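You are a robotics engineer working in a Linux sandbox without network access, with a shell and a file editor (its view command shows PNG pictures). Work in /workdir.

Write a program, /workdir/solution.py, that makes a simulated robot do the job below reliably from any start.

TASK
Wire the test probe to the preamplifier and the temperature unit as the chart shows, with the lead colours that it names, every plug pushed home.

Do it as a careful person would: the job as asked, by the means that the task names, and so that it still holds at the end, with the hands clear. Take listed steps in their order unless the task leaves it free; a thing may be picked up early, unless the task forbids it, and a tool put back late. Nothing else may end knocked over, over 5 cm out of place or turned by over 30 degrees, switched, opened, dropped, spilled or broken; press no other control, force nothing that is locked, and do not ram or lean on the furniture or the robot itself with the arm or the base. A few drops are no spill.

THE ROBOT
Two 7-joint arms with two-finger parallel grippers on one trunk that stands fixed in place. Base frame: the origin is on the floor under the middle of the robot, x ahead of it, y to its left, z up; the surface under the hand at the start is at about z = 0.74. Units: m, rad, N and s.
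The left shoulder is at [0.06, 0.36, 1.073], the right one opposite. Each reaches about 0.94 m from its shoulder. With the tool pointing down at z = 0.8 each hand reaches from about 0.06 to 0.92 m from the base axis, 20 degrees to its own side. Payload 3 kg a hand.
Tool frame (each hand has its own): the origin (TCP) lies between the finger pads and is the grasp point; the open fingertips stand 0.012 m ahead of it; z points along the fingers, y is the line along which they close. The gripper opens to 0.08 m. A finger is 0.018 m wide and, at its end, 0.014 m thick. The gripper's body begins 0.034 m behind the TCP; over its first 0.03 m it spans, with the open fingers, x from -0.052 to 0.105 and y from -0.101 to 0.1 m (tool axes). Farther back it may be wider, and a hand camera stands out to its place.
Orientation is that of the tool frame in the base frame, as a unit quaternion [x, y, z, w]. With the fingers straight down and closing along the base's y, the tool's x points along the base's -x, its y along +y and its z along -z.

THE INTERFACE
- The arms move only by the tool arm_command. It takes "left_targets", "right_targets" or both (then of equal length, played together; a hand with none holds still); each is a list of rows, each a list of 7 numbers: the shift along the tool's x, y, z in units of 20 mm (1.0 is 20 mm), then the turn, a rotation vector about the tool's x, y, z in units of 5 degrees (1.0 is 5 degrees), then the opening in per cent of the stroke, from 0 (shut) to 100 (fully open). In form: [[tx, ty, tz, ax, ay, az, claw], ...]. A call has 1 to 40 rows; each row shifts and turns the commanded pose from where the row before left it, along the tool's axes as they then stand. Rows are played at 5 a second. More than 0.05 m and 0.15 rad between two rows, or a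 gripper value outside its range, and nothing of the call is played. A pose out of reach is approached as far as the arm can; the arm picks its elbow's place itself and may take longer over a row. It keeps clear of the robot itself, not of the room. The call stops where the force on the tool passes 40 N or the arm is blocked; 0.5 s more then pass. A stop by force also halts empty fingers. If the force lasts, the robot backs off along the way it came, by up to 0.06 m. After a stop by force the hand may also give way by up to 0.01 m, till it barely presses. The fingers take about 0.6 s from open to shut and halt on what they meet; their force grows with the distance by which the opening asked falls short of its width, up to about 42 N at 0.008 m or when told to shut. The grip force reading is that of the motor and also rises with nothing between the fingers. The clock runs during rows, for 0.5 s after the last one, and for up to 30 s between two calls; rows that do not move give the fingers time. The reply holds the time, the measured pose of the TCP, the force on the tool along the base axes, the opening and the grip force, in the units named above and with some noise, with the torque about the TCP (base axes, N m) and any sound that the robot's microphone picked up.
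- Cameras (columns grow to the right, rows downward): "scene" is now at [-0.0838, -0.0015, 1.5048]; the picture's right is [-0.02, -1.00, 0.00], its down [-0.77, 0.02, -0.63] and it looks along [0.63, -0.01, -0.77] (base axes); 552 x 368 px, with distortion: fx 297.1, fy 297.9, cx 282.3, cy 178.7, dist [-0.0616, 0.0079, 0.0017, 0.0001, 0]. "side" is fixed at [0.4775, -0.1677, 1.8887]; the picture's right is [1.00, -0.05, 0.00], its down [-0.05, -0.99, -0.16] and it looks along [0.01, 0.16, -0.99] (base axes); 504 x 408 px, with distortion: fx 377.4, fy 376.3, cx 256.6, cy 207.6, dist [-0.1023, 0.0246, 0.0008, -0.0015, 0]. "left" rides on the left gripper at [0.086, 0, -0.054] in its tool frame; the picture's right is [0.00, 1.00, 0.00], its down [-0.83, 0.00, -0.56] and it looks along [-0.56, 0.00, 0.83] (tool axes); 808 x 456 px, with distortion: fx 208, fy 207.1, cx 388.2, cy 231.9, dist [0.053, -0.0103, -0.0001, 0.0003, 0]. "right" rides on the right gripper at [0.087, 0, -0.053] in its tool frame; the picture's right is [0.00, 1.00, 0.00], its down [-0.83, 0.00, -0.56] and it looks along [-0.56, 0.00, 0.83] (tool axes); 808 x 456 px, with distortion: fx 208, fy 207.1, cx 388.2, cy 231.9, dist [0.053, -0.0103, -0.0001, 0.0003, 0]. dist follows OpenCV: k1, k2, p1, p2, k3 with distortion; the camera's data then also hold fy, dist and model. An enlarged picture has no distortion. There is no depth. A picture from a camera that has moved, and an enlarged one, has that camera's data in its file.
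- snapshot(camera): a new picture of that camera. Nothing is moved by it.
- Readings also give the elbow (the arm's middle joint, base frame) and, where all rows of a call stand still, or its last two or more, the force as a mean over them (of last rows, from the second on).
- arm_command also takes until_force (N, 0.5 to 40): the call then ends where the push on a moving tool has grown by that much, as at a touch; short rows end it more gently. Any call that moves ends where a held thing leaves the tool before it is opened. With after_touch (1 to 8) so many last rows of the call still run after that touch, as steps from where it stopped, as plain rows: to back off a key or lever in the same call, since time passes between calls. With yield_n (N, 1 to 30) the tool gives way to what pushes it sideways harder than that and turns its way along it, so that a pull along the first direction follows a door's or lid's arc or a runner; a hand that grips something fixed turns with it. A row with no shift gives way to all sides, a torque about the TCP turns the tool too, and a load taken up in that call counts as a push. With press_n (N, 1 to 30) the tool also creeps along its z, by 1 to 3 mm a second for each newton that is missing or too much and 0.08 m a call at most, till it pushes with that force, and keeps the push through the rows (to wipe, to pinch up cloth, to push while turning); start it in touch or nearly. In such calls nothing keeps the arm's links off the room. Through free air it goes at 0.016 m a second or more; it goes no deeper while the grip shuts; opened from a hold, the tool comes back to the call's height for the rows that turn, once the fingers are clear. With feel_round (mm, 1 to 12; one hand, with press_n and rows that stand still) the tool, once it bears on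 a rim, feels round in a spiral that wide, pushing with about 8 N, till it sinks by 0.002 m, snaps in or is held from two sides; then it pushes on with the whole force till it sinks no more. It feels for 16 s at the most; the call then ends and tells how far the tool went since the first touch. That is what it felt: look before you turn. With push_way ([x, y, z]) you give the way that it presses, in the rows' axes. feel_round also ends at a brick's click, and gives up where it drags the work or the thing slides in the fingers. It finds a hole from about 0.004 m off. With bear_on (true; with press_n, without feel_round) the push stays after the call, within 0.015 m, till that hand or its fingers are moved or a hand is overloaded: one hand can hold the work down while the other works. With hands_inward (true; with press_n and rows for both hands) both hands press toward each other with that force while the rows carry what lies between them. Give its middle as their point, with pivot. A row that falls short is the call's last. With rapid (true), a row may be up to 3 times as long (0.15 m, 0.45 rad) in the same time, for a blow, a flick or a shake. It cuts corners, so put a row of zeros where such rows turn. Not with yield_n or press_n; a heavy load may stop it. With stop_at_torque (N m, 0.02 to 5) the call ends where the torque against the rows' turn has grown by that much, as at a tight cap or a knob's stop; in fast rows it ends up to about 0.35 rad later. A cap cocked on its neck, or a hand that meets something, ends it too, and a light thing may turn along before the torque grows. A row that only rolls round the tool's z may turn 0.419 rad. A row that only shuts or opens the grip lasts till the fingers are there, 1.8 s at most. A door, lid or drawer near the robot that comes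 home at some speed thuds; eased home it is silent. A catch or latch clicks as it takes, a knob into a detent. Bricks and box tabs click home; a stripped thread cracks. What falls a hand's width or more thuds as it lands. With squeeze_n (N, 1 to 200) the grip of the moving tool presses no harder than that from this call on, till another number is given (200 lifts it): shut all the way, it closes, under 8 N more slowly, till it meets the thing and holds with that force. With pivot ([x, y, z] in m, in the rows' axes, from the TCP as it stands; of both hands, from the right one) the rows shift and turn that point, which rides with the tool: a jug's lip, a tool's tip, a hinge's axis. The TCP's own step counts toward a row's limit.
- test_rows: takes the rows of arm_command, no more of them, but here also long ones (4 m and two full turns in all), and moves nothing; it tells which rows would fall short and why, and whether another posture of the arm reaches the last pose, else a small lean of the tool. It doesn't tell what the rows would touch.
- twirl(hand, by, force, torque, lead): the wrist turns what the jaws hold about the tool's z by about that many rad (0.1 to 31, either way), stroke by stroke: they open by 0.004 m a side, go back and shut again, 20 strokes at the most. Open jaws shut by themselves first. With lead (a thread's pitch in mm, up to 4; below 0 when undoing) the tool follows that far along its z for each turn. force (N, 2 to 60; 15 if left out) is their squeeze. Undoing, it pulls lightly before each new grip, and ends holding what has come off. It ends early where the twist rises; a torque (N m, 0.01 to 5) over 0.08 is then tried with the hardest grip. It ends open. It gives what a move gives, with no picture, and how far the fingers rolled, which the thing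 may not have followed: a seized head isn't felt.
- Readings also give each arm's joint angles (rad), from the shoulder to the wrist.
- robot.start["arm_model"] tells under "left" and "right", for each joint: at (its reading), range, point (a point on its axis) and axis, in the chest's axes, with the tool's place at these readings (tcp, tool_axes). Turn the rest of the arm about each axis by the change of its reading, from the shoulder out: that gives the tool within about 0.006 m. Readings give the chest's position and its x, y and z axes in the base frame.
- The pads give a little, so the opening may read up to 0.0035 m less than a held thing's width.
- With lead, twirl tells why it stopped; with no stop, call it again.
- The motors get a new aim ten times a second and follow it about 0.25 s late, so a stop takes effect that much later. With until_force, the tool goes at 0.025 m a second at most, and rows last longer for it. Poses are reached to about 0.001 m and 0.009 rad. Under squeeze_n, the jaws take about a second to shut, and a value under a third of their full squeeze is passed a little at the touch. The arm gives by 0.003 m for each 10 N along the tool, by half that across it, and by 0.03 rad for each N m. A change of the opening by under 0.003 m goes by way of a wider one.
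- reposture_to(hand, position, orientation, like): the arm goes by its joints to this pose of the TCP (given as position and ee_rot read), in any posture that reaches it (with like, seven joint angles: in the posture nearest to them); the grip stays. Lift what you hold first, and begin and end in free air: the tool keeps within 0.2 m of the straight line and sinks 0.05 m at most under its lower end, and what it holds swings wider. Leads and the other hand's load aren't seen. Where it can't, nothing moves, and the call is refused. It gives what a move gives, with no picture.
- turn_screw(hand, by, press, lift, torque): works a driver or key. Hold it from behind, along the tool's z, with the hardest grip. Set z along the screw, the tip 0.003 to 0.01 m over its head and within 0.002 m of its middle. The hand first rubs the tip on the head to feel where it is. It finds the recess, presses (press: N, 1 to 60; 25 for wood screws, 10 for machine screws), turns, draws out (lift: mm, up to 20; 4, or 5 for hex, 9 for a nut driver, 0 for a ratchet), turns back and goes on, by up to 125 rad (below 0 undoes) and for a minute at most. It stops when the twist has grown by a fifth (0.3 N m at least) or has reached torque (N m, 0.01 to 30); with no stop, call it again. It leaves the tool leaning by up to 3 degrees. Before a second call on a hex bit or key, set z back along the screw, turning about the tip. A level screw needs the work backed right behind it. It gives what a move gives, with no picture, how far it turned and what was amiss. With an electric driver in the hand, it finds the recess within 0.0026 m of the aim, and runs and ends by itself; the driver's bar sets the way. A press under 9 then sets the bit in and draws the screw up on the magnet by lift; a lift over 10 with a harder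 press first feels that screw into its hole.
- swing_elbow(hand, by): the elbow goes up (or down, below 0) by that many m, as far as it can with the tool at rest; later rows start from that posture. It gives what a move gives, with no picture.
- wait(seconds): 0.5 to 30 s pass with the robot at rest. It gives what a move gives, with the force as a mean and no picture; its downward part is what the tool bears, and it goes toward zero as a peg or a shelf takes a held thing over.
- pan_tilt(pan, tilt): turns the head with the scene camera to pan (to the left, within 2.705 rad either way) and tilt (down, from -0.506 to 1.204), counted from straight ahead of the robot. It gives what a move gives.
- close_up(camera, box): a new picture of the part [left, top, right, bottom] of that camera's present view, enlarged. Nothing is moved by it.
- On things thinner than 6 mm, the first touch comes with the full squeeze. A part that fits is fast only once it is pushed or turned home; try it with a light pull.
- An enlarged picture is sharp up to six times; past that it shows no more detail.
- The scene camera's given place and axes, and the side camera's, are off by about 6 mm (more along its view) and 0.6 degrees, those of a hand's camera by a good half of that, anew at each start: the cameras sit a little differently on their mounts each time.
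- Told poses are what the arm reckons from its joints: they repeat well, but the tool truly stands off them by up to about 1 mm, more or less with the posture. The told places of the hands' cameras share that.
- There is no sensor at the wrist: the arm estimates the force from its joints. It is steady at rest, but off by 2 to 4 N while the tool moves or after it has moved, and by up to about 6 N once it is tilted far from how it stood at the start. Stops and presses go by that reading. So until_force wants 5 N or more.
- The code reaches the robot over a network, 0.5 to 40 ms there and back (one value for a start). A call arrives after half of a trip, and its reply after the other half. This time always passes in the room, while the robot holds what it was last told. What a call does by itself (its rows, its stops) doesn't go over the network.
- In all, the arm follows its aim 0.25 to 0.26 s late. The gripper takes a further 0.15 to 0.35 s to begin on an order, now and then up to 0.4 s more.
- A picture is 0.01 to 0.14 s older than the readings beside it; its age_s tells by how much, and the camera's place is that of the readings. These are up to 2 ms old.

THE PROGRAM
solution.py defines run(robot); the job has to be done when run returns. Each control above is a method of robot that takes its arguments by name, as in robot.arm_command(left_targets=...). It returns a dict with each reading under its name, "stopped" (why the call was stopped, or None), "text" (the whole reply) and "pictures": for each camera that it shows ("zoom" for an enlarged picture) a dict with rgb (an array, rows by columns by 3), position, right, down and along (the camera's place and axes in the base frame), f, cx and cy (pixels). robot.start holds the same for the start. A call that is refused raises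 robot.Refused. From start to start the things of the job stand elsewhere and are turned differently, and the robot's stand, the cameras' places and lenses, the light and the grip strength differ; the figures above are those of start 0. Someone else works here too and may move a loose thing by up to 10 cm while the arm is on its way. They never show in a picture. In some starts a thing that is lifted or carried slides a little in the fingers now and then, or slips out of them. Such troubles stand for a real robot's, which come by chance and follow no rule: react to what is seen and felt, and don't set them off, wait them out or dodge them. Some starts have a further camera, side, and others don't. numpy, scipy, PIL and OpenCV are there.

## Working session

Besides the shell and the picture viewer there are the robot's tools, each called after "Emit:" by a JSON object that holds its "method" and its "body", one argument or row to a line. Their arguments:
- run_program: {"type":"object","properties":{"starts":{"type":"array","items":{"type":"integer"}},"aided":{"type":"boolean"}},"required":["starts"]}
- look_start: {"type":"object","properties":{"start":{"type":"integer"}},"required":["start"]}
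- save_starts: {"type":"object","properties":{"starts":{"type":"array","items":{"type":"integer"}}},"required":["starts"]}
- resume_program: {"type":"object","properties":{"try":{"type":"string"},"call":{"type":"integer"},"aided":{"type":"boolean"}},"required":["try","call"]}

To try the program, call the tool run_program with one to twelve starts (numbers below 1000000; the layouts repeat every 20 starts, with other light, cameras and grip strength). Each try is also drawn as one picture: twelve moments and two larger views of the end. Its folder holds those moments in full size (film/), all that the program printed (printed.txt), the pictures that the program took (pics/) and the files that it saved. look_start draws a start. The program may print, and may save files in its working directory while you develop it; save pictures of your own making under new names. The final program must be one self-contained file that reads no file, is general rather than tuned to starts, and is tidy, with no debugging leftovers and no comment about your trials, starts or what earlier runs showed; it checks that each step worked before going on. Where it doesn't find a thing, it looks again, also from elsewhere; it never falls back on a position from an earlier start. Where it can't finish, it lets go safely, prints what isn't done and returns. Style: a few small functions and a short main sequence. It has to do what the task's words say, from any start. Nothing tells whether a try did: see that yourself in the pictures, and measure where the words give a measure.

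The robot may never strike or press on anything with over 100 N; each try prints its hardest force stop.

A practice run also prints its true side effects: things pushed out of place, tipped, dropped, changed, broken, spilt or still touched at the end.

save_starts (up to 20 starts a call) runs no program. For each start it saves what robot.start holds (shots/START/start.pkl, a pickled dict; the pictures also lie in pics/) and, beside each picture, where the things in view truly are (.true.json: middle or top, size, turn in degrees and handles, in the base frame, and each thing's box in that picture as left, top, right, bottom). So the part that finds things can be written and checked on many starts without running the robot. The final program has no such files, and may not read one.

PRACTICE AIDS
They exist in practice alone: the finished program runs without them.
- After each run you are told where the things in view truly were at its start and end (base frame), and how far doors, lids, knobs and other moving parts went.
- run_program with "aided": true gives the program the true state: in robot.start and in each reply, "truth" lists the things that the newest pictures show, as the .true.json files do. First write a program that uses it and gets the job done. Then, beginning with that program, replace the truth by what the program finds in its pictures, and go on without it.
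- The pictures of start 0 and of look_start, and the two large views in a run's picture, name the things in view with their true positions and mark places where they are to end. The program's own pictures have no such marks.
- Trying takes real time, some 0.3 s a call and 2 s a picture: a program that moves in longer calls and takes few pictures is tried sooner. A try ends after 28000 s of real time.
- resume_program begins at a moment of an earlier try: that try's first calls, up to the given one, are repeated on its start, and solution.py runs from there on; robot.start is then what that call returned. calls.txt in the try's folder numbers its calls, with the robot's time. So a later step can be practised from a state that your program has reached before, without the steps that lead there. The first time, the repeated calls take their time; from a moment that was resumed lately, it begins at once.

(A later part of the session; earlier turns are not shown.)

```bash
cd /workdir && sed -n 460,900p solution.py
```

```text
def rediscover(view, box, res=0.0016):
    """Where within a hand's breadth of its last place the view shows the face of a box that was moved."""
    face = cv2.resize(box.face, None, fx=TILE_RES / res, fy=TILE_RES / res, interpolation=cv2.INTER_AREA)
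    grey, found = cv2.GaussianBlur(view.grey, (0, 0), 1.2), []
    for yaw, ahead in product(range(-30, 31, 6), np.arange(-0.12, 0.121, 0.003)):
        pose = box.pose @ frame(ahead, yaw=yaw)
        strip = view.flat(grey, pose @ frame(z=LABEL_Z), BOX_WIDTH[box.count] + 0.26, (len(face) + 2) * res, res)
        likeness = cv2.matchTemplate(strip, face, cv2.TM_CCOEFF_NORMED).max(0)
        found.append((likeness.max(), pose @ frame(y=(len(likeness) / 2 - np.argmax(likeness)) * res)))
    return max(found, key=lambda one: one[0])[1]


def check_box(hand, box, offset=0.0):
    """Go in front of a box and measure its pose anew, following it if it was moved. Gives the view."""
    for _ in range(3):
        hand.travel(before(box.pose @ frame(y=offset)))
        view = hand.look(box.corners(0.02))
        pose = align(view, box.pose, box.tiles(), 5)
        if pose is not None:
            box.pose = pose
            return view
        hand.travel(frame(-0.04, 0, 0.04) @ hand.goal)
        view = hand.look(box.corners(0.12))
        pose = align(view, rediscover(view, box), box.tiles(), 5)
        box.pose = box.pose if pose is None else pose
    raise Snag("a box was lost from sight")


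# ---------------------------------------------------------------- the chart

def standard(ink):
    """A word's picture brought to a standard size in several slightly different ways, as unit vectors."""
    moments = cv2.moments(ink)
    x, y, wide, high = (moments[name] / moments["m00"] for name in ("m10", "m01", "mu20", "mu02"))
    wide, high = 2.1 * np.sqrt(wide), 2.1 * np.sqrt(high)
    ways = []
    for left, right in product((0.96, 1, 1.04), repeat=2):
        warp = np.array([[(left + right) * wide / 120, 0, x - left * wide], [0, high / 20, y - high]])
        sized = cv2.warpAffine(ink, warp, (121, 41), flags=cv2.INTER_LINEAR | cv2.WARP_INVERSE_MAP)
        sized = cv2.GaussianBlur(sized, (0, 0), 2).ravel()
        ways.append((sized - sized.mean()) / norm(sized - sized.mean()))
    return ways


def word(grey, index=-1):
    """A word in one line of print, dark on light or light on dark, cut out with spaces of several widths."""
    shade = np.log(cv2.GaussianBlur(grey, (0, 0), 0.8) + 20)
    shade *= np.sign(np.mean((shade - cv2.blur(shade, (41, 41))) ** 3))
    ink = cv2.morphologyEx(shade, cv2.MORPH_TOPHAT, cv2.getStructuringElement(cv2.MORPH_ELLIPSE, (17, 17)))
    ink = np.clip(ink / (np.percentile(ink, 99) + 0.001) - 0.25, 0, 0.4)
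    _, marks, stats, _ = cv2.connectedComponentsWithStats(np.uint8(ink > 0))
    ink *= stats[marks, cv2.CC_STAT_HEIGHT] > 8       # lower marks are specks or glints, not letters
    rows, columns = np.flatnonzero((ink > 0.15).sum(1) > 3), np.flatnonzero((ink > 0.1).any(0))
    ways = []
    for space in (0.3, 0.4, 0.5, 0.7):
        spans = np.split(columns, np.flatnonzero(np.diff(columns) > space * len(rows)) + 1)
        for span in [span for span in spans if len(span) > 6][index:][:1]:
            ways += standard(ink[:, span[0]:span[-1] + 1].copy())
    if not ways:
        raise Snag("a line of print is blank")
    return np.array(ways)


def cells(grey):
    """The corners of each outlined cell in an upright picture, clockwise from the top left."""
    paper = np.uint8(grey > 0.88 * cv2.blur(grey, (25, 25)))
    for outline in cv2.findContours(paper, cv2.RETR_LIST, cv2.CHAIN_APPROX_NONE)[0]:
        x, y = outline[:, 0].T
        corners = np.float32(outline[[np.argmin(x + y), np.argmax(x - y), np.argmax(x + y), np.argmin(x - y)], 0])
        width, height = norm(corners[1] - corners[0]), norm(corners[3] - corners[0])
        area = cv2.contourArea(corners)
        if 30 < height < width / 2 and abs(cv2.contourArea(outline, oriented=True) + area) < 0.15 * area:
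            yield corners


def inside(grey, corners):
    width, height = int(norm(corners[1] - corners[0])), int(norm(corners[3] - corners[0]))
    upright = cv2.getPerspectiveTransform(corners, np.float32([[0, 0], [width, 0], [width, height], [0, height]]))
    return cv2.warpPerspective(grey, upright, (width, height))[4:-4, 3:-3]


def chart_rows(view, sheet):
    """For each colour of bar, pictures of the two cells that the bar joins."""
    grey = view.flat(view.grey, sheet, 0.7, 0.45, 0.0006)
    tints = {colour: view.flat(view.tint(colour), sheet, 0.7, 0.45, 0.0006) for colour in HUES}
    rows, found = {}, list(cells(grey))
    for left, right, colour in product(found, found, HUES):
        x, y = np.linspace(left[1:3].mean(0), right[[0, 3]].mean(0), 12)[2:-2].astype(int).T
        if x[-1] > x[0] and tints[colour][y, x].min() > 0.2:
            rows[colour] = inside(grey, left), inside(grey, right)
    return rows


def name_sockets(rows, boxes):
    """The socket that each cell names: its last word is a label, the one before ends a box's title."""
    sockets = [(box, y) for box in boxes for y in box.offsets]
    names = [(word(box.cut(0, TITLE_Z, BOX_WIDTH[box.count] - 0.013, 0.021)),
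              word(box.cut(y, LABEL_Z, SOCKET_PITCH[box.count] - 0.002, 0.023))) for box, y in sockets]
    named = {}
    for colour, cell in [(colour, cell) for colour, row in rows.items() for cell in row]:
        unit, last = word(cell, -2), word(cell)
        likeness = [(unit @ title.T).max() + (last @ label.T).max() for title, label in names]
        second, best = np.argsort(likeness)[-2:]
        if likeness[best] > max(1.45, likeness[second] + 0.04):
            named[best] = Socket(*sockets[best], colour)
    if len(named) != 2 * len(HUES):
        raise Snag("the chart's names do not match the labels")
    return list(named.values())


def read_chart(hands, boxes):
    """The sockets to be wired. The chart is looked for behind one box after another."""
    for height, box in product((1.22, 1.15, 1.19), boxes):
        x, y = spot(box.pose)[:2]
        sheet, hand = frame(x + 0.27, y, 0.94, pitch=-30), nearer_hand(hands, box.pose)
        hand.travel(frame(x - 0.03, y, height, pitch=25))
        view = hand.look(place(sheet, lattice([0], [-0.3, 0.3], [-0.16, 0.16])))
        park(hand)
        try:
            return name_sockets(chart_rows(view, sheet), boxes)
        except Snag:
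            study_face(hands, box, aside=0.03)
    raise Snag("the chart could not be read")


# ---------------------------------------------------------------- seeing plugs and cables

def plug_outline(plug, eye):
    """Points on the outline of a plug's coloured part as seen from eye, and the ways outward, in the plug's axes."""
    sight = place(inv(plug), eye)[0]
    sight /= norm(sight)
    axis = np.array([1.0, 0, 0])
    side = np.cross(axis, sight) / norm(np.cross(axis, sight))
    bulge, ahead, slant = np.cross(axis, side) * np.sign(sight[0]), np.cross(sight, side), abs(sight[0])
    edges = [(x * axis + sign * RADIUS * side, sign * side)
             for x in np.linspace(REAR, FRONT, 2 + round(7 * norm(sight[1:]))) for sign in (-1, 1)]
    edges += [((REAR - back) * axis + sign * (0.0057 - 0.18 * back) * side, sign * side)
              for back in np.linspace(0.003, 0.012, 4) for sign in (-1, 1) if back * norm(sight[1:]) > RADIUS * slant]
    for angle, (x, sign) in product(np.radians(np.arange(18, 180, 12)), ((FRONT, 1), (REAR, -1))):
        if sign > 0 or abs(np.cos(angle)) > 0.65:
            way = slant * np.cos(angle) * side + sign * np.sin(angle) * ahead
            edges.append((x * axis + RADIUS * (np.cos(angle) * side + sign * np.sin(angle) * bulge), way / norm(way)))
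    return np.swapaxes(edges, 0, 1)


def edge_contrast(view, image, plug, poses, gaps):
    """For each of the poses near plug: by how much the image is stronger inside the outline than outside."""
    points, ways = plug_outline(plug, spot(view.pose))
    return np.mean([view.sample(image, place(poses, points - gap * ways))
                    - view.sample(image, place(poses, points + gap * ways)) for gap in gaps], axis=(0, 2))


def fit_plug(views, colour, plug, spread, pivot=0.0):
    """The pose near plug whose outline best fits the views, and its contrast.

    Spread is the doubt in x, y, z, yaw and pitch; the turns are about a point that far ahead of the middle.
    """
    tints = [cv2.GaussianBlur(view.tint(colour), (0, 0), 1) for view in views]

    def moved(trials):
        return plug @ frame(pivot) @ frame(*trials.T) @ frame(-pivot)

    def contrast(trials):
        poses = moved(trials)
        return np.mean([edge_contrast(view, tint, plug, poses, gaps) for view, tint in zip(views, tints)], axis=0)

    for gaps, scale in (((0.001, 0.002, 0.004), 1), ((0.0004, 0.0008, 0.0016), 0.4)):
        best, score = search(contrast, scale * np.array(spread), rounds=10)
        plug = moved(best)
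    return plug, score


def from_above(view, colour, middle, size):
    """A colour's tint on a level square, a millimetre to the pixel, and all turns of a pose at one of its pixels."""
    above = frame(*middle, pitch=-90)
    plan = view.flat(view.tint(colour), above, size, size, 0.001)
    return plan, lambda pixel: frame(*place(above, [0, *(len(plan) // 2 - pixel) * 0.001])[0], np.arange(0, 360, 5))


def loose_plugs(view, colour, middle, size):
    """Plugs of a colour that lie within a square of the table, as (contrast, pose)."""
    plan, turns_at = from_above(view, colour, [*middle[:2], PLUG_Z], size)
    solid = np.uint8(cv2.GaussianBlur(plan, (0, 0), 1.2) > 0.25)
    cores = cv2.erode(solid, cv2.getStructuringElement(cv2.MORPH_ELLIPSE, (11, 11)))
    _, _, stats, centres = cv2.connectedComponentsWithStats(cores)
    found = []
    for centre in centres[1:][stats[1:, cv2.CC_STAT_AREA] < 700]:
        turns = turns_at(centre)
        along = view.share(colour, turns, np.linspace(-0.026, -0.012, 8), [-0.002, 0, 0.002])
        beyond = view.share(colour, turns, [0.015, 0.021], [-0.004, 0.004])
        plug, score = max((fit_plug([view], colour, turns[np.argmax(along - beyond)] @ frame(yaw=flip) @ frame(0.003),
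                                    [0.003, 0.002, 0, 8, 0]) for flip in (0, 180)), key=lambda fit: fit[1])
        if score > 0.125:
            found.append((score, plug))
    return found


def mark_pin(view, colour, plug):
    """Count a plug's bare metal end as part of its lead in a view."""
    ends = view.pixels(place(plug, lattice([FRONT, TIP], [0], [0]))).astype(int).tolist()
    cv2.line(view.tint(colour), *ends, 1, round(RADIUS * view.lens[0, 0] / norm(spot(plug) - spot(view.pose))))


def cable_pieces(view, colour, middle, size):
    """Poses along the straight pieces of a colour's cable within a square of the table."""
    plan, turns_at = from_above(view, colour, [*middle[:2], CABLE_Z], size)
    plan, length, found = cv2.GaussianBlur(plan, (0, 0), 1.5), np.linspace(-0.014, 0.014, 15), []
    while plan.max() > 0.2:
        pixel = cv2.minMaxLoc(plan)[3]
        cv2.circle(plan, pixel, 12, 0, cv2.FILLED)
        turns = turns_at(np.array(pixel))
        contrast = view.share(colour, turns, length, [0]) - 2 * view.share(colour, turns, length, [-0.006, 0.006])
        if contrast.max() > 0.25:
            found.append(turns[np.argmax(contrast)])
    return found


def follow_cable(view, colour, plug):
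    """The cable behind a loose plug, as (length of cable up to there, pose), as far as it can be followed."""
    pose = plug @ frame(-0.025)
    for slack in np.arange(0.035, 0.13, 0.01):
        steps = raised(pose, np.interp(slack, [0.03, 0.07], [PLUG_Z, CABLE_Z])) @ frame(yaw=np.arange(-36, 37, 3))
        contrast = view.share(colour, steps, np.linspace(-0.018, -0.004, 8), [0])
        if contrast.max() < 0.15:
            return
        pose = steps[np.argmax(contrast)] @ frame(-0.01)
        yield slack, pose

# ---------------------------------------------------------------- planning

HAND_HULL = np.vstack([
    lattice([-0.022, 0, 0.022], np.linspace(-0.102, 0.102, 25), [0.034]),               # body
    lattice([-0.032, 0, 0.032], np.linspace(-0.102, 0.102, 25), [0.07, 0.11]),
    lattice([0.03, 0.041, 0.052], [-0.016, 0, 0.016], [0.0465, 0.082]),                 # plug of the gripper's cable
    lattice([-0.11, -0.096, -0.078, -0.05], [-0.012, 0.012], [0.052, 0.08]),            # camera
    lattice([-0.045, 0, 0.045], [-0.045, 0, 0.045], [0.12, 0.16, 0.2]),                 # wrist
    lattice([-0.009, 0.009], [-0.027, 0, 0.027], [-0.011, 0, 0.007]),                   # fingers
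    lattice([-0.01, 0.01], [-0.039, 0.039], [0.023, 0.034])])
GRIP = frame(-0.009, 0, 0.0076, pitch=TILT)       # the hand's pose in the axes of the plug that it holds
LONG_GRIP = frame(-0.014, 0, 0.0078, pitch=28)    # less firm, but it keeps the hand farther from the boxes
UPRIGHT = frame(z=TABLE + 0.0128 - PLUG_Z)        # the same for a cable
RAKE = frame(0.014, 0, 0.0078, pitch=28)          # shut fingers set down beyond a cable, to drag it
LOOKOUTS = (0.14, 0.21), (0.17, 0.14), (0.12, 0.27)   # over the table: how far from the boxes, and how far aside


@dataclass
class Bench:
    hands: list
    boxes: list
    sockets: list
    views: list = field(default_factory=list)       # the latest pictures of the table
    setbacks: list = field(default_factory=list)    # places at which a grasp came to nothing
    moves: list = field(default_factory=list)       # the grasps made so far
    landings: list = field(default_factory=list)    # where plugs have been laid down, as (colour, place)
    snags: int = 0

    @property
    def front(self):
        return min(box.pose[0, 3] for box in self.boxes)

    def view_of(self, pose):
        return min(self.views, key=lambda view: norm(spot(view.pose) - spot(pose)))

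    def clearance(self, points):
        """The least distance from the points to the boxes, a column on each, and the plugs that are in."""
        solids = [(socket.pose @ frame(-0.035), (0.035, 0.012, RADIUS)) for socket in self.sockets if socket.wired]
        for box in self.boxes:
            middle = box.pose @ frame(BOX_DEPTH / 2)
            solids += [(middle, (BOX_DEPTH / 2, BOX_WIDTH[box.count] / 2, BOX_TOP - SOCKET_Z)),
                       (middle, (0.042, 0.04, 0.24))]
        gaps = [np.abs(place(inv(pose), points.reshape(-1, 3))) - half for pose, half in solids]
        return min((norm(np.maximum(gap, 0), axis=1) + np.minimum(gap.max(1), 0)).min() for gap in gaps)

    def room(self, *poses):
        return self.clearance(place(np.array(poses), HAND_HULL))

    def open_sockets(self, colour):
        return [socket for socket in self.sockets if socket.colour == colour and not socket.wired]

    def failures(self, grasp):
        return sum(norm(point - spot(grasp.part)) < 0.02 for point in self.setbacks)

    def anchors(self, colour):
        return [spot(socket.pose) for socket in self.sockets if socket.colour == colour and socket.wired]


@dataclass(eq=False)
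class Grasp:
    """A way to take a lead: by a plug's barrel, or by its cable if there is slack."""
    colour: str
    part: np.ndarray                      # the pose of what is taken
    grip: np.ndarray                      # the hand's pose in its axes
    skew: float = 0.0                     # by how much the closing fingers turn it
    slack: float = 0.0                    # the length of cable between the fingers and the plug

    @property
    def thickness(self):
        """What the opening reads once it is held."""
        return 0.0032 if self.slack else 0.0146

    @property
    def pose(self):
        aim = raised(self.part, PLUG_Z) if self.slack else self.part @ frame(0.00008 * abs(self.skew))
        return aim @ frame(*spot(self.grip), self.skew, slope(self.grip))

    @property
    def opening(self):
        skew = np.radians(abs(self.skew))
        return self.thickness / np.cos(skew) + 0.018 * np.tan(skew) + (0.015 if self.slack else 0.009)

    def laying(self, plug):
        """The hand's pose with the lead lying straight behind a plug."""
        return plug @ frame(-self.slack) @ self.grip

    def clutter(self, view, colours=HUES):
        """The share of the fingers' ground on which the view shows something of these leads that is not to be taken."""
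        half = self.opening / 2 + 0.014
        ground = frame(*spot(self.pose)[:2], TABLE + 0.004, heading(self.pose))
        points = place(ground, lattice(np.linspace(-0.008, 0.014, 12), np.linspace(-half, half, 27), [0]))[None]
        own = np.abs(place(inv(self.part), points[0])[:, 1]) < self.thickness / 2 + 0.006
        return np.mean(np.any([(view.sample(view.tint(colour), points)[0] > 0.25) & ~(own & (colour == self.colour))
                               for colour in colours], axis=0))


def backed(pose, socket, distance):
    return frame(*(-distance * socket.pose[:3, 0])) @ pose


def strain(hand, pose):
    """How awkward a pose is for an arm, by how far it stretches or folds it."""
    reach = norm(place(pose, [0, 0, 0.21])[0, :2] - [0.06, 0.36 * hand.outward])
    return reach / 2 + 20 * max(reach - 0.68, 0) + 100 * max((0.35 if pose[2, 0] > 0.1 else 0.27) - reach, 0)


def stance(bench, socket, grip):
    """The hand's pose with the held plug home, rolled about the pin as the neighbours ask, and the room left."""
    bench, options = replace(bench, sockets=[other for other in bench.sockets if other is not socket]), []
    for roll in range(-40, 41, 2):
        home = socket.pose @ frame(-HOME, roll=roll) @ grip
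        ready = backed(home, socket, 0.022)
        room = bench.room(raised(ready), *between(raised(ready), ready, 0.015, 1), backed(home, socket, 0.011), home)
        room = min(room, place(home, HAND_HULL)[:, 2].min() - TABLE - 0.002, 0.008)
        options.append((room - 0.00002 * abs(roll), home, room))
    return max(options, key=lambda option: option[0])[1:]


def grip_for(bench, socket):
    return GRIP if stance(bench, socket, GRIP)[1] > 0.005 else LONG_GRIP


def look_down(bench, back, aside):
    """Look at the table from above with both hands. Gives the loose plugs and the pieces of cable."""
    middle = np.mean([box.pose[1, 3] for box in bench.boxes])
    bench.views, plugs, pieces = [], [], []
    park(*bench.hands)
    for hand in bench.hands:
        x, y = bench.front - back, middle + aside * hand.outward
        hand.travel(frame(x, y, 1.0, pitch=-8))
        view = hand.look(lattice([x - 0.19, x + 0.2], [y - 0.3, y + 0.3], [TABLE]))
        park(hand)
        bench.views.append(view)
        for colour in filter(bench.open_sockets, HUES):
            pieces += [(colour, pose) for pose in cable_pieces(view, colour, [x, y], 0.44)]
            for score, pose in loose_plugs(view, colour, [x, y], 0.64):
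                if bench.clearance(np.linspace(spot(pose), spot(view.pose), 70)) > 0.003:
                    plugs.append((0.4 * abs(pose[1, 3] - y) - score, colour, pose))
    distinct = []
    for _, colour, pose in sorted(plugs, key=lambda plug: plug[0]):
        gaps = [norm(spot(seen) - spot(pose)) for other, seen in distinct if other == colour]
        if len(gaps) < len(bench.open_sockets(colour)) and min(gaps, default=1) > 0.02:
            distinct.append((colour, pose))
    for view, (colour, pose) in product(bench.views, distinct):
        mark_pin(view, colour, pose)
    return distinct, pieces


def survey(bench):
    """What lies on the table; it is looked at again from elsewhere if a half-wired lead shows no loose plug."""
    for turn in range(2):
        plugs, pieces = look_down(bench, *LOOKOUTS[(bench.snags + turn) % len(LOOKOUTS)])
        if all(colour in dict(plugs) for colour in HUES if len(bench.open_sockets(colour)) == 1):
            break
    return plugs, pieces


def shut_in_by(bench, colour):
    """The colours of the open sockets that the hand could hardly get to once this lead is wired."""
    bench = replace(bench, sockets=[replace(one, wired=one.wired or one.colour == colour) for one in bench.sockets])
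    return {one.colour for one in bench.sockets if not one.wired and stance(bench, one, LONG_GRIP)[1] < 0.003}


def priority(bench, colour, plugs, shuts):
    """Leads are finished one by one, first those that the others would come to cover or to shut in.

    One that gives trouble has to wait.
    """
    sockets = bench.open_sockets(colour)
    turn = 0.5 * sum(move.colour == colour for move in bench.moves)
    if len(sockets) < 2:
        return turn - 10
    spans = [[socket.pose[1, 3] for socket in bench.open_sockets(other)] for other in HUES if other != colour]
    covers = [sum(min(span) - 0.03 < plug[1, 3] < max(span) + 0.03 for span in spans if span)
              for other, plug in plugs if other == colour]
    turn += 4 * bool(shuts[colour]) - 0.6 * any(colour in shut for shut in shuts.values())
    return turn + 2 * min(socket.pose[1, 3] for socket in sockets) - 0.4 * np.mean(covers or 0)


def trouble(bench, grasp):
    """How much is to be feared of taking a lead from the table in this way."""
    room = bench.room(grasp.pose)
    if room < 0.005:
        return np.inf
    clutter = grasp.clutter(bench.view_of(grasp.part))
    twist = abs(grasp.skew) / 100 + max(abs(grasp.skew) - 30, 0) / 10 + max(abs(heading(grasp.pose)) - 40, 0) / 80
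    return 2 * bench.failures(grasp) + twist + 25 * clutter + 40 * max(clutter - 0.04, 0) + 150 * max(0.013 - room, 0)


def wirings(bench, plugs):
    """Ways to take a plug to a socket, as (cost, hand, grasp, socket)."""
    for colour, pose in plugs:
        for socket in bench.open_sockets(colour):
            grip = grip_for(bench, socket)
            home = socket.pose @ frame(-HOME) @ grip
            for skew in range(-45, 46, 15):
                grasp = Grasp(colour, pose, grip, skew)
                risk = trouble(bench, grasp)
                for hand in bench.hands:
                    yield risk + strain(hand, grasp.pose) + strain(hand, home), hand, grasp, socket


def shifts(bench, plugs, pieces):
    """Ways to take a cable, best just behind a loose plug, and lay it down better, as (cost, hand, grasp, None)."""
    found = [(2 + 15 * abs(slack - 0.065), Grasp(colour, pose, UPRIGHT, slack=slack)) for colour, plug in plugs
             for slack, pose in follow_cable(bench.view_of(plug), colour, plug) if slack > 0.05]
    found += [(5, Grasp(colour, pose @ frame(yaw=flip), UPRIGHT, slack=0.12))
              for (colour, pose), flip in product(pieces, (0, 180)) if not bench.anchors(colour)]
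    for doubt, grasp in found:
        repeats = sum(move.colour == grasp.colour and move.slack > 0 for move in bench.moves)
        risk = doubt + trouble(bench, grasp) + repeats
```

```bash
cd /workdir && sed -n 900,1340p solution.py
```

```text
        risk = doubt + trouble(bench, grasp) + repeats
        for hand in bench.hands:
            yield risk + 2 * strain(hand, grasp.pose), hand, grasp, None


def rakes(bench, pieces, takeable):
    """Ways to drag a lead away from the boxes, urgent if it cannot be taken there, as (cost, hand, grasp, None)."""
    for colour, piece in pieces:
        grasp, back = Grasp(colour, frame(*spot(piece)), RAKE, slack=0.12), bench.front - piece[0, 3]
        if back < 0.15 and not bench.anchors(colour):
            risk = (9 if colour in takeable else -14) + trouble(bench, grasp) + 3 * abs(piece[0, 0]) + 10 * back
            for hand in bench.hands:
                yield risk + 2 * strain(hand, grasp.pose), hand, grasp, None


def grasp_in(bench, socket):
    """The way to take the plug that is in a socket."""
    grip = grip_for(bench, socket)
    return Grasp(socket.colour, stance(bench, socket, grip)[0] @ inv(grip), grip)


def restarts(bench):
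    """Ways to draw out the plug of a half-wired lead and begin that lead anew, as (cost, hand, grasp, socket)."""
    for socket in bench.sockets:
        if socket.wired and bench.open_sockets(socket.colour):
            grasp = grasp_in(bench, socket)
            risk = 4.5 + 3 * sum(norm(spot(move.part) - spot(grasp.part)) < 0.02 for move in bench.moves)
            for hand in bench.hands:
                yield risk + 2 * strain(hand, grasp.pose), hand, grasp, socket


def free_place(bench, hand, grasp, aim, anchor=None):
    """A clear place on the table for a plug that is to go to the point aim, with the lead's other end at anchor.

    If a lead has to be laid anew, places that did not serve it before are avoided.
    """
    tried = [point for colour, point in bench.landings if colour == grasp.colour]
    ends = [box.pose[1, 3] + side * BOX_WIDTH[box.count] / 2 for box in bench.boxes for side in (-1, 1)]
    ground = lattice(np.linspace(-0.05, 0.04, 31), np.linspace(-0.054, 0.054, 37), [-0.005, 0.03])
    weights = np.exp(-((ground[:, 0] + 0.005) / 0.035) ** 2 - (ground[:, 1] / 0.04) ** 2)

    def cost(pose):
        view, points = bench.view_of(pose), place(pose, ground)[None]
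        crowd = sum(view.sample(view.tint(other), points)[0] > 0.25 for other in HUES if other != grasp.colour)
        total = 25 * crowd @ weights / weights.sum() + 30 * max(0.09 - bench.clearance(spot(pose)), 0)
        total += 2 * norm(spot(pose) - aim) + strain(hand, frame(0.08) @ pose @ GRIP)
        total += 40 * max(-hand.outward * pose[1, 3] - 0.185, 0)                # the other hand is parked there
        total += min(strain(other, pose @ GRIP) for other in bench.hands)
        total += sum(np.exp(-(norm(spot(pose) - point) / 0.04) ** 2) for point in tried)
        if anchor is not None:
            aside, straight = pose[1, 3] - anchor[1], max(grasp.slack, 0.05)
            length = straight + norm(spot(pose @ frame(-straight)) - anchor)
            total += 40 * max(0.08 + grasp.slack / 3 - abs(aside), length - 0.39, 0)
            total += 6 * abs(aim[1] - anchor[1]) * (aside * (aim[1] - anchor[1]) < 0)
        return total

    backs = np.arange(0.07, min(0.171, 0.22 - grasp.slack), 0.02)
    places = lattice(bench.front - backs, np.arange(min(ends), max(ends), 0.015), [PLUG_Z])
    best = min(frame(*places.T), key=cost)
    return best


def draw_out_way(grasp, landing, end):
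    """The hand's stations for lifting a whole lead clear, and laying its hanging plug down straight at landing."""
    x, y = spot(landing)[:2]
    behind = max(x - 0.06, 0.4)
    points = [(*spot(grasp.pose)[:2], HANGING), (x + 0.09, y, HANGING), (x + 0.09, y, HANGING - 0.06),
              (behind, y, HANGING - 0.18), (behind, (y + end[1]) / 2, HANGING - 0.3)]
    return [frame(*point, pitch=max(slope(grasp.grip), TILT)) for point in points]


def choose(bench, plugs, pieces):
    """The cheapest move that an arm can reach, as (hand, grasp, socket, where plugs are to land, way to draw out)."""
    shuts = {colour: shut_in_by(bench, colour) for colour in HUES}
    turns = {colour: priority(bench, colour, plugs, shuts) for colour in HUES}
    options = [option for option in (*wirings(bench, plugs), *shifts(bench, plugs, pieces), *restarts(bench))
               if option[0] < np.inf]
    options += rakes(bench, pieces, {grasp.colour for _, _, grasp, _ in options})
    for cost, hand, grasp, socket in sorted(options, key=lambda option: option[0] + turns[option[2].colour])[:60]:
        approach = raised(grasp.pose, OVERHEAD), grasp.pose
        if cost == np.inf or not hand.reaches(*approach):
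            continue
        if grasp.grip is RAKE:
            return hand, grasp, None
        goals = sorted(bench.open_sockets(grasp.colour), key=lambda goal: -hand.outward * goal.pose[1, 3])
        first = socket or goals[0]
        rest = None if socket else free_place(bench, hand, grasp, spot(first.pose), *bench.anchors(grasp.colour))
        end = ([before(socket.pose), stance(bench, socket, grasp.grip)[0]] if socket
               else [raised(grasp.laying(rest)), grasp.laying(rest)])
        landings = [free_place(bench, hand, grasp, spot(goal.pose), spot(end[-1]))
                    for goal in goals if goal is not first]
        way = [station for landing in landings for station in draw_out_way(grasp, landing, spot(end[-1]))]
        if hand.reaches(*approach, raised(grasp.pose), *way, *end):
            return hand, grasp, socket, landings if socket else [*landings, rest], way
    raise Snag("no lead can be taken")


# ---------------------------------------------------------------- handling

def around(pose, reach):
    return place(pose, lattice([-reach, reach], [-reach, reach], [0]))


def measure_plug(hand, grasp, upper):
    """The pose of a plug, from a view of it and a second one from lower down."""
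    near = [one for one in loose_plugs(upper, grasp.colour, spot(grasp.part), 0.1)
            if norm(spot(one[1]) - spot(grasp.part)) < 0.015 and one[1][:3, 0] @ grasp.part[:3, 0] > 0.9]
    if not near:
        raise Snag("the plug is no longer there")
    grasp.part = max(near, key=lambda one: one[0])[1]
    hand.go(raised(grasp.pose, TABLE + 0.06), until_force=15)
    views = [upper, hand.look(around(grasp.part, 0.03))]
    plug, score = fit_plug(views, grasp.colour, grasp.part, [0.003, 0.001, 0.003, 2, 3])
    if plug[2, 3] < PLUG_Z + 0.0018 and plug[2, 0] > -0.12:
        plug, score = fit_plug(views, grasp.colour, grasp.part, [0.002, 0.001, 0, 2, 0])
    if score < 0.2:
        raise Snag("the plug is no longer there")
    if all(view.share(grasp.colour, plug[None], np.linspace(-0.025, -0.016, 8), [0])[0] < 0.15 for view in views):
        raise Snag("the plug's tail is not seen, so it may lie the other way round")
    return plug


def measure_cable(grasp, view):
    """The pose of a piece of cable, from a view along it."""
    near = [pose for pose in cable_pieces(view, grasp.colour, spot(grasp.part), 0.03)
            if abs(pose[:3, 0] @ grasp.part[:3, 0]) > 0.8]
    if not near:
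        raise Snag("the cable is no longer there")
    piece = min(near, key=lambda pose: norm(spot(pose) - spot(grasp.part)))
    return piece @ frame(yaw=180 * (piece[:3, 0] @ grasp.part[:3, 0] < 0))


def holding(hand, grasp):
    return hand.opening == 0 and abs(hand.width - grasp.thickness) < 0.0014


def sink(hand, height):
    """Lower the hand to a height, the last millimetres slowly. Tells whether it got there."""
    for above, step in ((0.003, 0.004), (0, 0.001)):
        if hand.play(between(hand.goal, frame(z=height + above - hand.pose[2, 3]) @ hand.goal, step, 1), until_force=8):
            break
    return hand.pose[2, 3] < height + 0.003


def pick(bench, hand, grasp):
    """Take a plug or a cable from the table and lift it."""
    bench.setbacks.append(spot(grasp.part))
    hand.opening = 0.05
    hand.travel(raised(grasp.pose, OVERHEAD))
    hand.go(raised(grasp.pose))
    view = hand.look(around(grasp.part, 0.045))
    fixed = [colour for colour in HUES if colour != grasp.colour and bench.anchors(colour)]
    if grasp.clutter(view) > 0.045 * min(bench.failures(grasp), 3) or grasp.clutter(view, fixed) > 0.045:
        raise Snag("another lead is in the way of the fingers")
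    grasp.part = measure_cable(grasp, view) if grasp.slack else measure_plug(hand, grasp, view)
    if bench.room(grasp.pose) < 0.002:
        raise Snag("there is no room for the hand")
    hand.opening = grasp.opening
    hand.go(frame(z=0.02) @ grasp.pose, step=0.01, until_force=15)
    hand.settle(frame(z=0.02) @ grasp.pose)
    if not sink(hand, grasp.pose[2, 3]):
        raise Snag("something is in the way of the fingers")
    hand.set_fingers(0)
    if not holding(hand, grasp):
        raise Snag("the fingers did not close on the one thing")
    hand.carry(raised(hand.goal))
    bench.setbacks.pop()


def rake(bench, hand, grasp):
    """Set the shut fingers down beyond a cable and drag it toward the robot."""
    bench.setbacks.append(spot(grasp.part))
    hand.opening = 0
    hand.travel(raised(grasp.pose, OVERHEAD))
    hand.go(raised(grasp.pose))
    hand.go(frame(z=0.02) @ grasp.pose, step=0.01, until_force=15)
    sink(hand, grasp.pose[2, 3])
    hand.play(between(hand.goal, frame(-0.1) @ hand.goal, 0.02, 1), until_force=TUG)
    hand.go(raised(hand.goal))


def plug_gap(view, socket):
    """By how much the plug in a socket stands out from home in a view of the face; infinite if none is seen."""
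    home = socket.pose @ frame(-HOME)
    plug, score = fit_plug([view], socket.colour, home, [0.004, 0.0005, 0, 1, 0], pivot=HOME + 0.004)
    return -(inv(home) @ plug)[0, 3] if score > 0.15 else np.inf


def take_hold(bench, hand, grasp, socket):
    """Close the fingers on the plug that is in a socket. Gives the hand's pose with that plug home."""
    gap = plug_gap(check_box(hand, socket.box, socket.offset), socket)
    if gap == np.inf:
        socket.wired = socket.snapped = False         # unless the fingers find a plug after all
    home = stance(bench, socket, grasp.grip)[0]
    hold = backed(home, socket, gap if 0.001 < gap < 0.01 else 0.001)
    hand.opening = 0.026
    hand.go(raised(hold @ frame(z=0.025)))
    hand.go(hold @ frame(z=0.025), hold, step=0.01, until_force=TUG)
    hand.settle(hold)
    hand.set_fingers(0)
    socket.wired, socket.snapped = not hand.empty, False
    if not holding(hand, grasp):
        raise Snag("the fingers did not close on a plug in the socket")
    return home


def draw_plug(hand, socket):
    """Draw the held plug out of its socket and lift it."""
    hand.go(backed(hand.goal, socket, 0.02), step=0.002, until_force=15)
    socket.wired = False
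    hand.carry(raised(hand.goal))


def release(hand, opening=0.026):
    """Open the fingers a little and draw them off along their own line, then up."""
    hand.set_fingers(max(opening, hand.width + 0.01, hand.opening))
    clear = hand.goal @ frame(z=0.025)
    hand.go(clear, raised(clear, max(HIGH, clear[2, 3])), step=0.02)


def snared_side(hand):
    """The side of the finger on which a lead is seen to hang: 1 for left, -1 for right, 0 for neither."""
    view = hand.look(place(hand.pose, lattice([-0.009], [-0.07, 0.07], [-0.02, 0.04])))
    heights = np.linspace(-0.006, 0.028, 35)
    across = hand.width / 2 + np.interp(heights, [0, 0.02], [0.006, 0.018])
    for side in (1, -1):
        finger = place(hand.pose, np.stack(np.broadcast_arrays(-0.009, side * across, heights), 1))[None]
        if any(np.sum(view.sample(view.tint(colour), finger) > 0.3) > 2 for colour in HUES):
            return side
    return 0


def slip_free(bench, hand):
    """If a lead hangs on an open finger, lower it to the table and step out of it sideways."""
    for yaw in (0, 30, -30, 0):
        side = snared_side(hand)
        if not side:
            return
        above = frame(min(hand.goal[0, 3], bench.front - 0.1), hand.goal[1, 3], HIGH, yaw)
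        hand.opening = 0.08
        for station in (above, raised(above, TABLE + 0.022), raised(above, TABLE + 0.022) @ frame(y=0.02 * side)):
            hand.play(between(hand.goal, station, 0.02, 0.1), until_force=TUG)
        hand.go(raised(hand.goal))


def lay_down(hand, grasp, rest):
    """Bring the held lead's plug down at rest, backing up meanwhile so that it lies straight."""
    pose, drift = grasp.laying(rest), max(grasp.slack - 0.035, 0.03)
    hand.play(between(hand.goal, raised(frame(drift) @ pose, HIGH + grasp.slack / 3), 0.02, 0.1), until_force=TUG)
    hand.play(between(hand.goal, frame(-drift) @ raised(hand.goal, pose[2, 3] + 0.015), 0.02, 1), until_force=TUG)
    sink(hand, pose[2, 3] + 0.001)
    release(hand, 0.036)


def sight_in(hand, socket, grip, doubt):
    """With the pin before the socket, see how the plug has slipped in the fingers. Gives the grip as it is now.

    With doubt, a slip that is within the error of seeing it is not believed.
    """
    view = hand.look(place(socket.pose, lattice([0], [-0.085, 0.085], [-0.03, 0.04])))
    shade = cv2.GaussianBlur(np.log(view.tint(socket.colour) + 0.08), (0, 0), 1)
    rise, pitch, _ = lattice(np.arange(-0.008, 0.005, 0.00025), range(-12, 25), [0]).T
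    slips, plug = frame(REAR, 0, rise, 0, pitch) @ frame(-REAR), hand.pose @ inv(grip)
    contrast = edge_contrast(view, shade, plug, plug @ slips, (0.0004, 0.0008))
    if contrast.max() < 0.4:
        raise Snag("the plug has slipped in the fingers")
    tip = slips[np.argmax(contrast)] @ frame(TIP)
    seen, error = np.array([tip[2, 3], slope(tip)]), np.array([0.0012, 2.5])
    rise, pitch = seen - doubt * np.clip(seen, -error, error)
    return frame(TIP) @ inv(frame(TIP, 0, rise, 0, min(pitch, slope(grip) - LEAST_TILT))) @ grip


def push_home(hand, grasp, socket, home):
    """Push the plug in by small steps, giving way sideways, until it snaps. Tells whether its pin went in."""
    axis, rest, felt = socket.pose[:3, 0], hand.force, False
    for _ in range(40):
        load = hand.force - rest
        push, short = -load @ axis, (spot(home) - spot(hand.pose)) @ axis
        socket.snapped |= "snap" in hand.heard
        if push > 8 and short > 0.0085 and not felt:
            felt = True
            way = axis @ hand.goal[:3, :3] * hand.FLIP
            hand.play([hand.goal] * 2, press_n=9, feel_round=5, push_way=way.tolist())
            hand.goal = hand.pose
            continue
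        if push > (10 if socket.snapped or short > 0.0095 else 16) or short < -0.005 or not holding(hand, grasp):
            break
        aside = load + push * axis
        step = axis * (0.002 if push < 6 else 0.001) + 0.0001 * aside * (norm(aside) > 2)
        if hand.play([frame(*step) @ hand.goal] * 3):
            break
    hand.play([backed(hand.goal, socket, max(push, 0) * 0.0003)])
    return socket.snapped or short < 0.005


def plug_in(bench, hand, grasp, socket):
    """Take the held plug to its socket and push it home, allowing for how it is seen to lie in the fingers.

    One that goes in but does not snap has slid back in them, and is taken hold of afresh.
    """
    for doubt in (True, False):
        check_box(hand, socket.box, socket.offset)
        if not holding(hand, grasp):
            raise Snag("the plug has slipped in the fingers")
        home, planned = stance(bench, socket, grasp.grip)
        ready = backed(home, socket, 0.022)
        hand.carry(raised(ready))
        hand.go(frame(z=0.008) @ ready, step=0.01, until_force=15)
        hand.go(ready, step=0.002, until_force=15)
        home, room = stance(bench, socket, sight_in(hand, socket, grasp.grip, doubt))
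        if room < min(planned, 0) - 0.001:
            raise Snag("there is no room for the hand")
        hand.go(backed(home, socket, 0.017), step=0.005)
        hand.settle(backed(home, socket, 0.017))
        hand.play([backed(hand.goal, socket, -0.002)] * 3)
        socket.wired = push_home(hand, grasp, socket, home)
        if socket.wired and not socket.snapped:
            release(hand)
            push_home(hand, grasp, socket, take_hold(bench, hand, grasp, socket))
        if socket.snapped:
            return release(hand)
        draw_plug(hand, socket)
    raise Snag("the plug did not go in")


def let_go(bench, hand, grasp, socket):
    """After a snag: put down what the hand holds, unless it is in the socket, and get the hand clear."""
    if hand.empty or hand.goal[2, 3] < TABLE + 0.03 or (socket and socket.wired):
        return release(hand)
    hand.play(between(hand.goal, raised(hand.goal, max(hand.goal[2, 3], HIGH)), 0.02, 1), until_force=TUG)
    lay_down(hand, grasp, free_place(bench, hand, grasp, spot(hand.pose), *bench.anchors(grasp.colour)))


def make_move(bench, hand, grasp, socket, landings=(), way=()):
    """Take a lead along a way, then plug it in or, without a socket, lay it down at the last of the landings."""
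    bench.moves.append(grasp)
    try:
        if grasp.grip is RAKE:
            return rake(bench, hand, grasp)
        if socket and socket.wired:
            take_hold(bench, hand, grasp, socket)
            draw_plug(hand, socket)
        else:
            pick(bench, hand, grasp)
        bench.landings += [(grasp.colour, spot(landing)) for landing in landings]
        hand.carry(*way)
        if socket:
            plug_in(bench, hand, grasp, socket)
        else:
            lay_down(hand, grasp, landings[-1])
    except Snag:
        let_go(bench, hand, grasp, socket)
        raise
    finally:
        slip_free(bench, hand)


def nudge(bench, socket):
    """Turn a socket's box by a few degrees: shut fingers push the far end of its face back and a little up."""
    box, hand = socket.box, nearer_hand(bench.hands, socket.box.pose)
    box.nudges += 1
    park(*bench.hands)
    check_box(hand, box)
    aside = -np.sign(socket.offset) * (BOX_WIDTH[box.count] / 2 - 0.024)
    ready = box.pose @ frame(-0.025, aside, 0.012, pitch=TILT + 3)
    if bench.room(ready) > 0.005:
        hand.opening = 0
        hand.go(raised(ready))
        hand.go(ready, step=0.01, until_force=15)
        for _ in range(18):
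            hand.play([frame(z=0.0008) @ backed(hand.goal, socket, -0.002)] * 3)
        hand.go(ready, raised(ready), step=0.02)
        check_box(hand, box)


def make_room(bench):
    """Nudge any box that stands so close to the next that the hand cannot get to one of its sockets."""
    bare = replace(bench, sockets=[])
    for socket in bench.sockets:
        while not socket.wired and socket.box.nudges < 3 and stance(bare, socket, LONG_GRIP)[1] < 0.003:
            nudge(bench, socket)


def is_home(hand, socket, view):
    """Whether a socket's plug has snapped in and is still seen there, in the view or in a second one."""
    return socket.snapped and (plug_gap(view, socket) < 0.0045
                               or plug_gap(check_box(hand, socket.box, socket.offset), socket) < 0.0045)


def inspect(bench):
    """Look at every socket, and redo the first one whose plug is not home. Tells whether all were."""
    for box in bench.boxes:
        park(*bench.hands)
        hand = nearer_hand(bench.hands, box.pose)
        view = check_box(hand, box)
        for socket in bench.sockets:
            if socket.box is box and not is_home(hand, socket, view):
                make_move(bench, hand, grasp_in(bench, socket), socket)
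                return False
    return True


def wire(bench):
    """Make moves until every plug is in and is seen to be home."""
    for _ in range(60):
        try:
            if not all(socket.wired for socket in bench.sockets):
                make_room(bench)
                make_move(bench, *choose(bench, *survey(bench)))
            elif inspect(bench):
                return
        except Snag as snag:
            bench.snags += 1
    loose = [colour for colour in HUES if bench.open_sockets(colour)]
    raise Snag("these leads are not wired: " + ", ".join(loose) if loose else "not every plug was seen home")


def prepare(hands):
    """Set up the cameras, find the boxes and read the chart."""
    for hand in hands:
        hand.travel(frame(0.38, hand.pose[1, 3], 1.12))
    for hand in hands:
        calibrate(hand)
        park(hand)
    boxes = find_boxes(hands)
    return Bench(hands, boxes, read_chart(hands, boxes))


def run(robot):
    hands = [Hand(robot, "left"), Hand(robot, "right")]
    try:
        wire(prepare(hands))
    except Snag as snag:
        print("Not done:", snag)
    for hand in hands:
        with suppress(Snag):
            park(hand)
```

View /workdir/v/m.jpg

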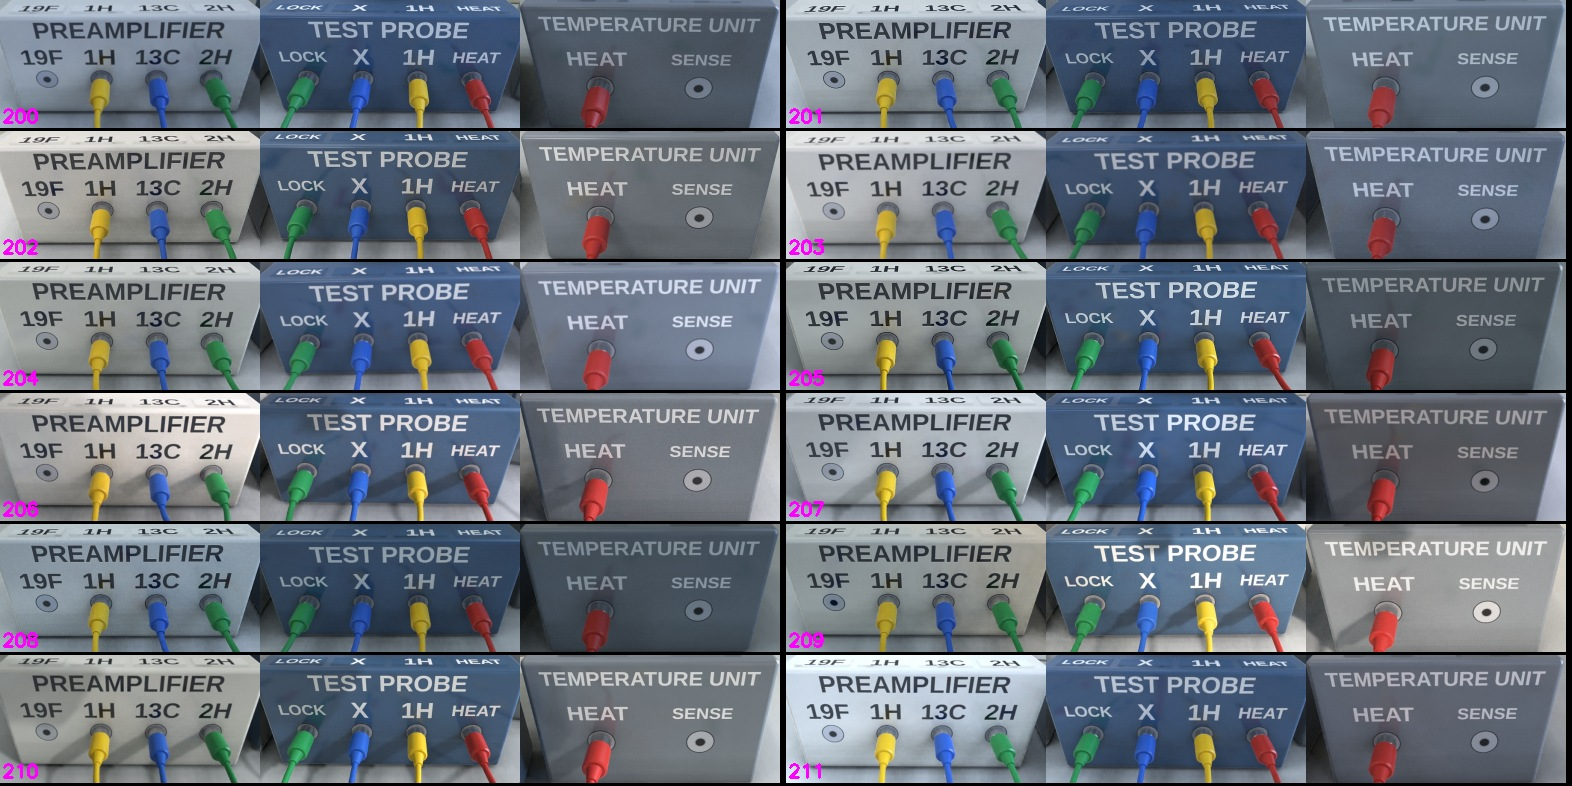

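```bash
cd /workdir && head -5 runs/060_start206/calls.txt | cut -c1-300; grep -n -i "stop" runs/060_start206/calls.txt | cut -c1-260 | grep -v "until_force" | head -20; ls runs/060_start206 | head; cat dev/build.py; cat dev/zl.py; cat dev/zs.py
```

```text
1 0.0 s test_rows
2 1.3 s arm_command
3 1.3 s test_rows
4 4.0 s arm_command
5 4.0 s test_rows
calls.txt
film
film.png
pics
printed.txt
solution.py
import sys, re, glob
# build.py [final] [files...]
args = sys.argv[1:]
final = 'final' in args
files = [a for a in args if a.endswith('.py')] or sorted(glob.glob('src/*.py'))
src = ''.join(open(f).read() for f in files)
if final:
    src = ''.join(l for l in src.splitlines(True) if not l.lstrip().startswith('#D')).rstrip() + '\n'
else:
    src = re.sub(r'^(\s*)#D ', r'\1', src, flags=re.M) + open('dev/tail.py').read()
open('solution.py', 'w').write(src)
print(len(src.splitlines()), 'lines')
# list the close-ups of a final-build try: picture number, kind, call, time, camera place
import glob,os,json,sys
r='runs/'+sys.argv[1]
fs=sorted(glob.glob(r+'/pics/*_zoom.png'),key=lambda f:int(os.path.basename(f).split('_')[0]))
calls=[l.split() for l in open(r+'/calls.txt') if 'close_up' in l]
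out=[]
for f,c in zip(fs,calls):
    j=json.load(open(f[:-4]+'.json')); p=j['position']; a=j['along']; n=os.path.basename(f).split('_')[0]
    kind='S' if p[2]>1.04 else 'b' if a[0]>0.8 and p[2]>0.9 else 'i' if p[2]<0.835 else 'g'
    out.append(f"{n}{kind}/{c[0]}({p[0]*100:.0f},{p[1]*100:.0f})" if kind!='S' else f"{n}S")
print(' '.join(out[8:]))
import cv2,numpy as np,sys
r,cols,w=sys.argv[1],int(sys.argv[2]),int(sys.argv[3]); ims=[]
for n in sys.argv[4].split(','):
    p=cv2.imread(f'runs/{r}/pics/{int(n):03d}_zoom.png'); s=min(w/p.shape[1],w*0.565/p.shape[0]); p=cv2.resize(p,None,fx=s,fy=s,interpolation=cv2.INTER_AREA)[::-1,::-1]
    im=np.zeros((int(w*0.565)+2,w+2,3),np.uint8); im[:p.shape[0],:p.shape[1]]=p[:im.shape[0],:im.shape[1]]; cv2.putText(im,n,(4,16),0,0.5,(255,0,255),1); ims.append(im)
while len(ims)%cols: ims.append(ims[0]*0)
cv2.imwrite('v/m.jpg',np.vstack([np.hstack(ims[i:i+cols]) for i in range(0,len(ims),cols)]))
```

```bash
cd /workdir && python3 dev/zl.py 060_start206; echo; python3 dev/zl.py 060_start207; ls runs/060_start206/film; awk '{print $4,$5,$6,$7,$8}' runs/060_start206/calls.txt | sort | uniq -c
```

```text
058S 064S 073g/62(39,17) 076i/64(39,17) 095b/77(40,-5) 099i/81(43,-5) 122g/101(44,-5) 130S 135S 144g/121(37,-15) 146i/123(37,-15) 156g/131(47,-11) 160i/135(49,-12) 181g/154(49,-14) 186S 191S 200g/172(41,25) 202i/174(41,25) 218b/187(39,25) 223i/191(42,25) 243g/210(43,25) 250S 256S 264g/230(37,13) 266i/232(37,13) 275b/240(41,5) 279i/244(44,5) 300g/264(45,5) 306S 311S 331g/294(30,-33) 352g/312(32,-22) 357S 362S 374g/334(38,-27) 377i/336(38,-27) 391b/349(39,20) 395i/353(42,20) 417g/374(43,20) 422S 428S 436g/392(28,13) 450g/405(29,32) 455S 460S 469S 475S 480S 490S 495S 500S 509g/462(33,32) 519g/472(33,33) 524S 529S 540S 545S 550S 557b/509(39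,20) 571b/522(39,20) 576i/526(42,20) 595g/545(43,20) 600S 605S 613g/563(37,-0) 616i/565(37,-0) 624b/573(41,10) 628i/577(43,10) 648g/597(45,9) 656S 661S 669g/617(37,10) 672b/620(36,10) 677S 682S 690g/638(30,-3) 710g/656(27,1) 715S 720S 728g/674(27,2) 747g/692(32,32) 752S 757S 765g/710(40,36) 767i/712(40,36) 781b/725(39,30) 785i/729(42,30) 804g/747(43,30) 811S 816S 824g/767(34,8) 826i/769(35,8) 834b/777(40,0) 838i/781(43,0) 859g/801(44,0) 864b/806(39,27) 869b/811(41,3) 874g/816(46,-14)

057S 063S 073g/62(42,22) 076i/64(42,22) 095b/77(42,-7) 100i/81(45,-7) 123g/102(47,-7) 131S 137S 146g/122(34,2) 148i/124(34,2) 158b/132(43,-11) 162i/136(46,-12) 183g/155(46,-13) 188S 193S 202g/173(39,3) 204i/175(39,3) 220b/188(41,30) 224i/192(44,30) 248g/214(46,30) 255S 260S 269g/234(35,12) 271i/236(35,12) 280b/244(42,-2) 284i/248(45,-2) 306g/269(46,-2) 313S 319S 327g/289(41,-23) 329i/291(41,-23) 344b/304(42,8) 349i/308(45,8) 371g/330(46,8) 377S 382S 390g/348(36,10) 393g/351(35,9) 398S 404S 412g/369(29,12) 426g/382(36,37) 433S 438S 447g/402(41,41) 449i/404(41,41) 457g/412(40,41) 462S 467S 475g/430(36,27) 489g/443(31,20) 494S 500S 508g/461(38,22) 510i/463(38,22) 518b/471(41,20) 522i/475(44,20) 541g/493(45,20) 548S 553S 564g/516(26,31) 584g/534(28,-4) 589S 594S 603g/552(33,-4) 605i/554(33,-4) 619b/567(41,25) 623i/571(44,25) 640g/588(45,25) 647S 652S 661g/608(31,18) 674g/621(35,13) 679S 684S 692g/639(37,15) 700g/646(37,14) 705S 710S 717b/663(41,25) 731b/676(41,25) 735i/680(44,25) 755g/700(45,25) 763S 768S 776g/720(48,-7) 779g/723(48,-8) 784S 789S 797g/741(49,-6) 800g/744(49,-7) 805S 810S 818g/762(39,-8) 822g/765(39,-8) 829S 834S 842g/785(48,-7) 845g/788(48,-8) 850S 855S 862b/805(41,25) 876b/818(41,25) 880i/822(44,25) 898g/840(45,25) 906S 911S 919g/860(35,12) 932g/873(31,37) 937S 942S 949b/890(41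,25) 963b/903(41,25) 967i/907(44,25) 988g/927(45,25) 997S 1002S 1010g/949(39,2) 1013b/952(38,2) 1020S 1025S 1033g/972(39,3) 1036b/975(38,3) 1041S 1046S 1055g/993(39,4) 1058b/996(38,4) 1063S 1068S 1076g/1014(36,9) 1089g/1027(30,2) 1094S 1099S 1107g/1045(43,12) 1109i/1047(43,12) 1118b/1055(42,2) 1122i/1059(45,3) 1143g/1080(46,3) 1150b/1087(41,28) 1155b/1092(42,0) 1160b/1097(42,-14)
00_0s.png
01_39s.png
02_78s.png
03_159s.png
04_228s.png
05_333s.png
06_457s.png
07_657s.png
08_874s.png
09_1077s.png
10_1260s.png
11_1435s.png
    523 arm_command    
    106 close_up    
      4 reposture_to    
    187 test_rows    
```

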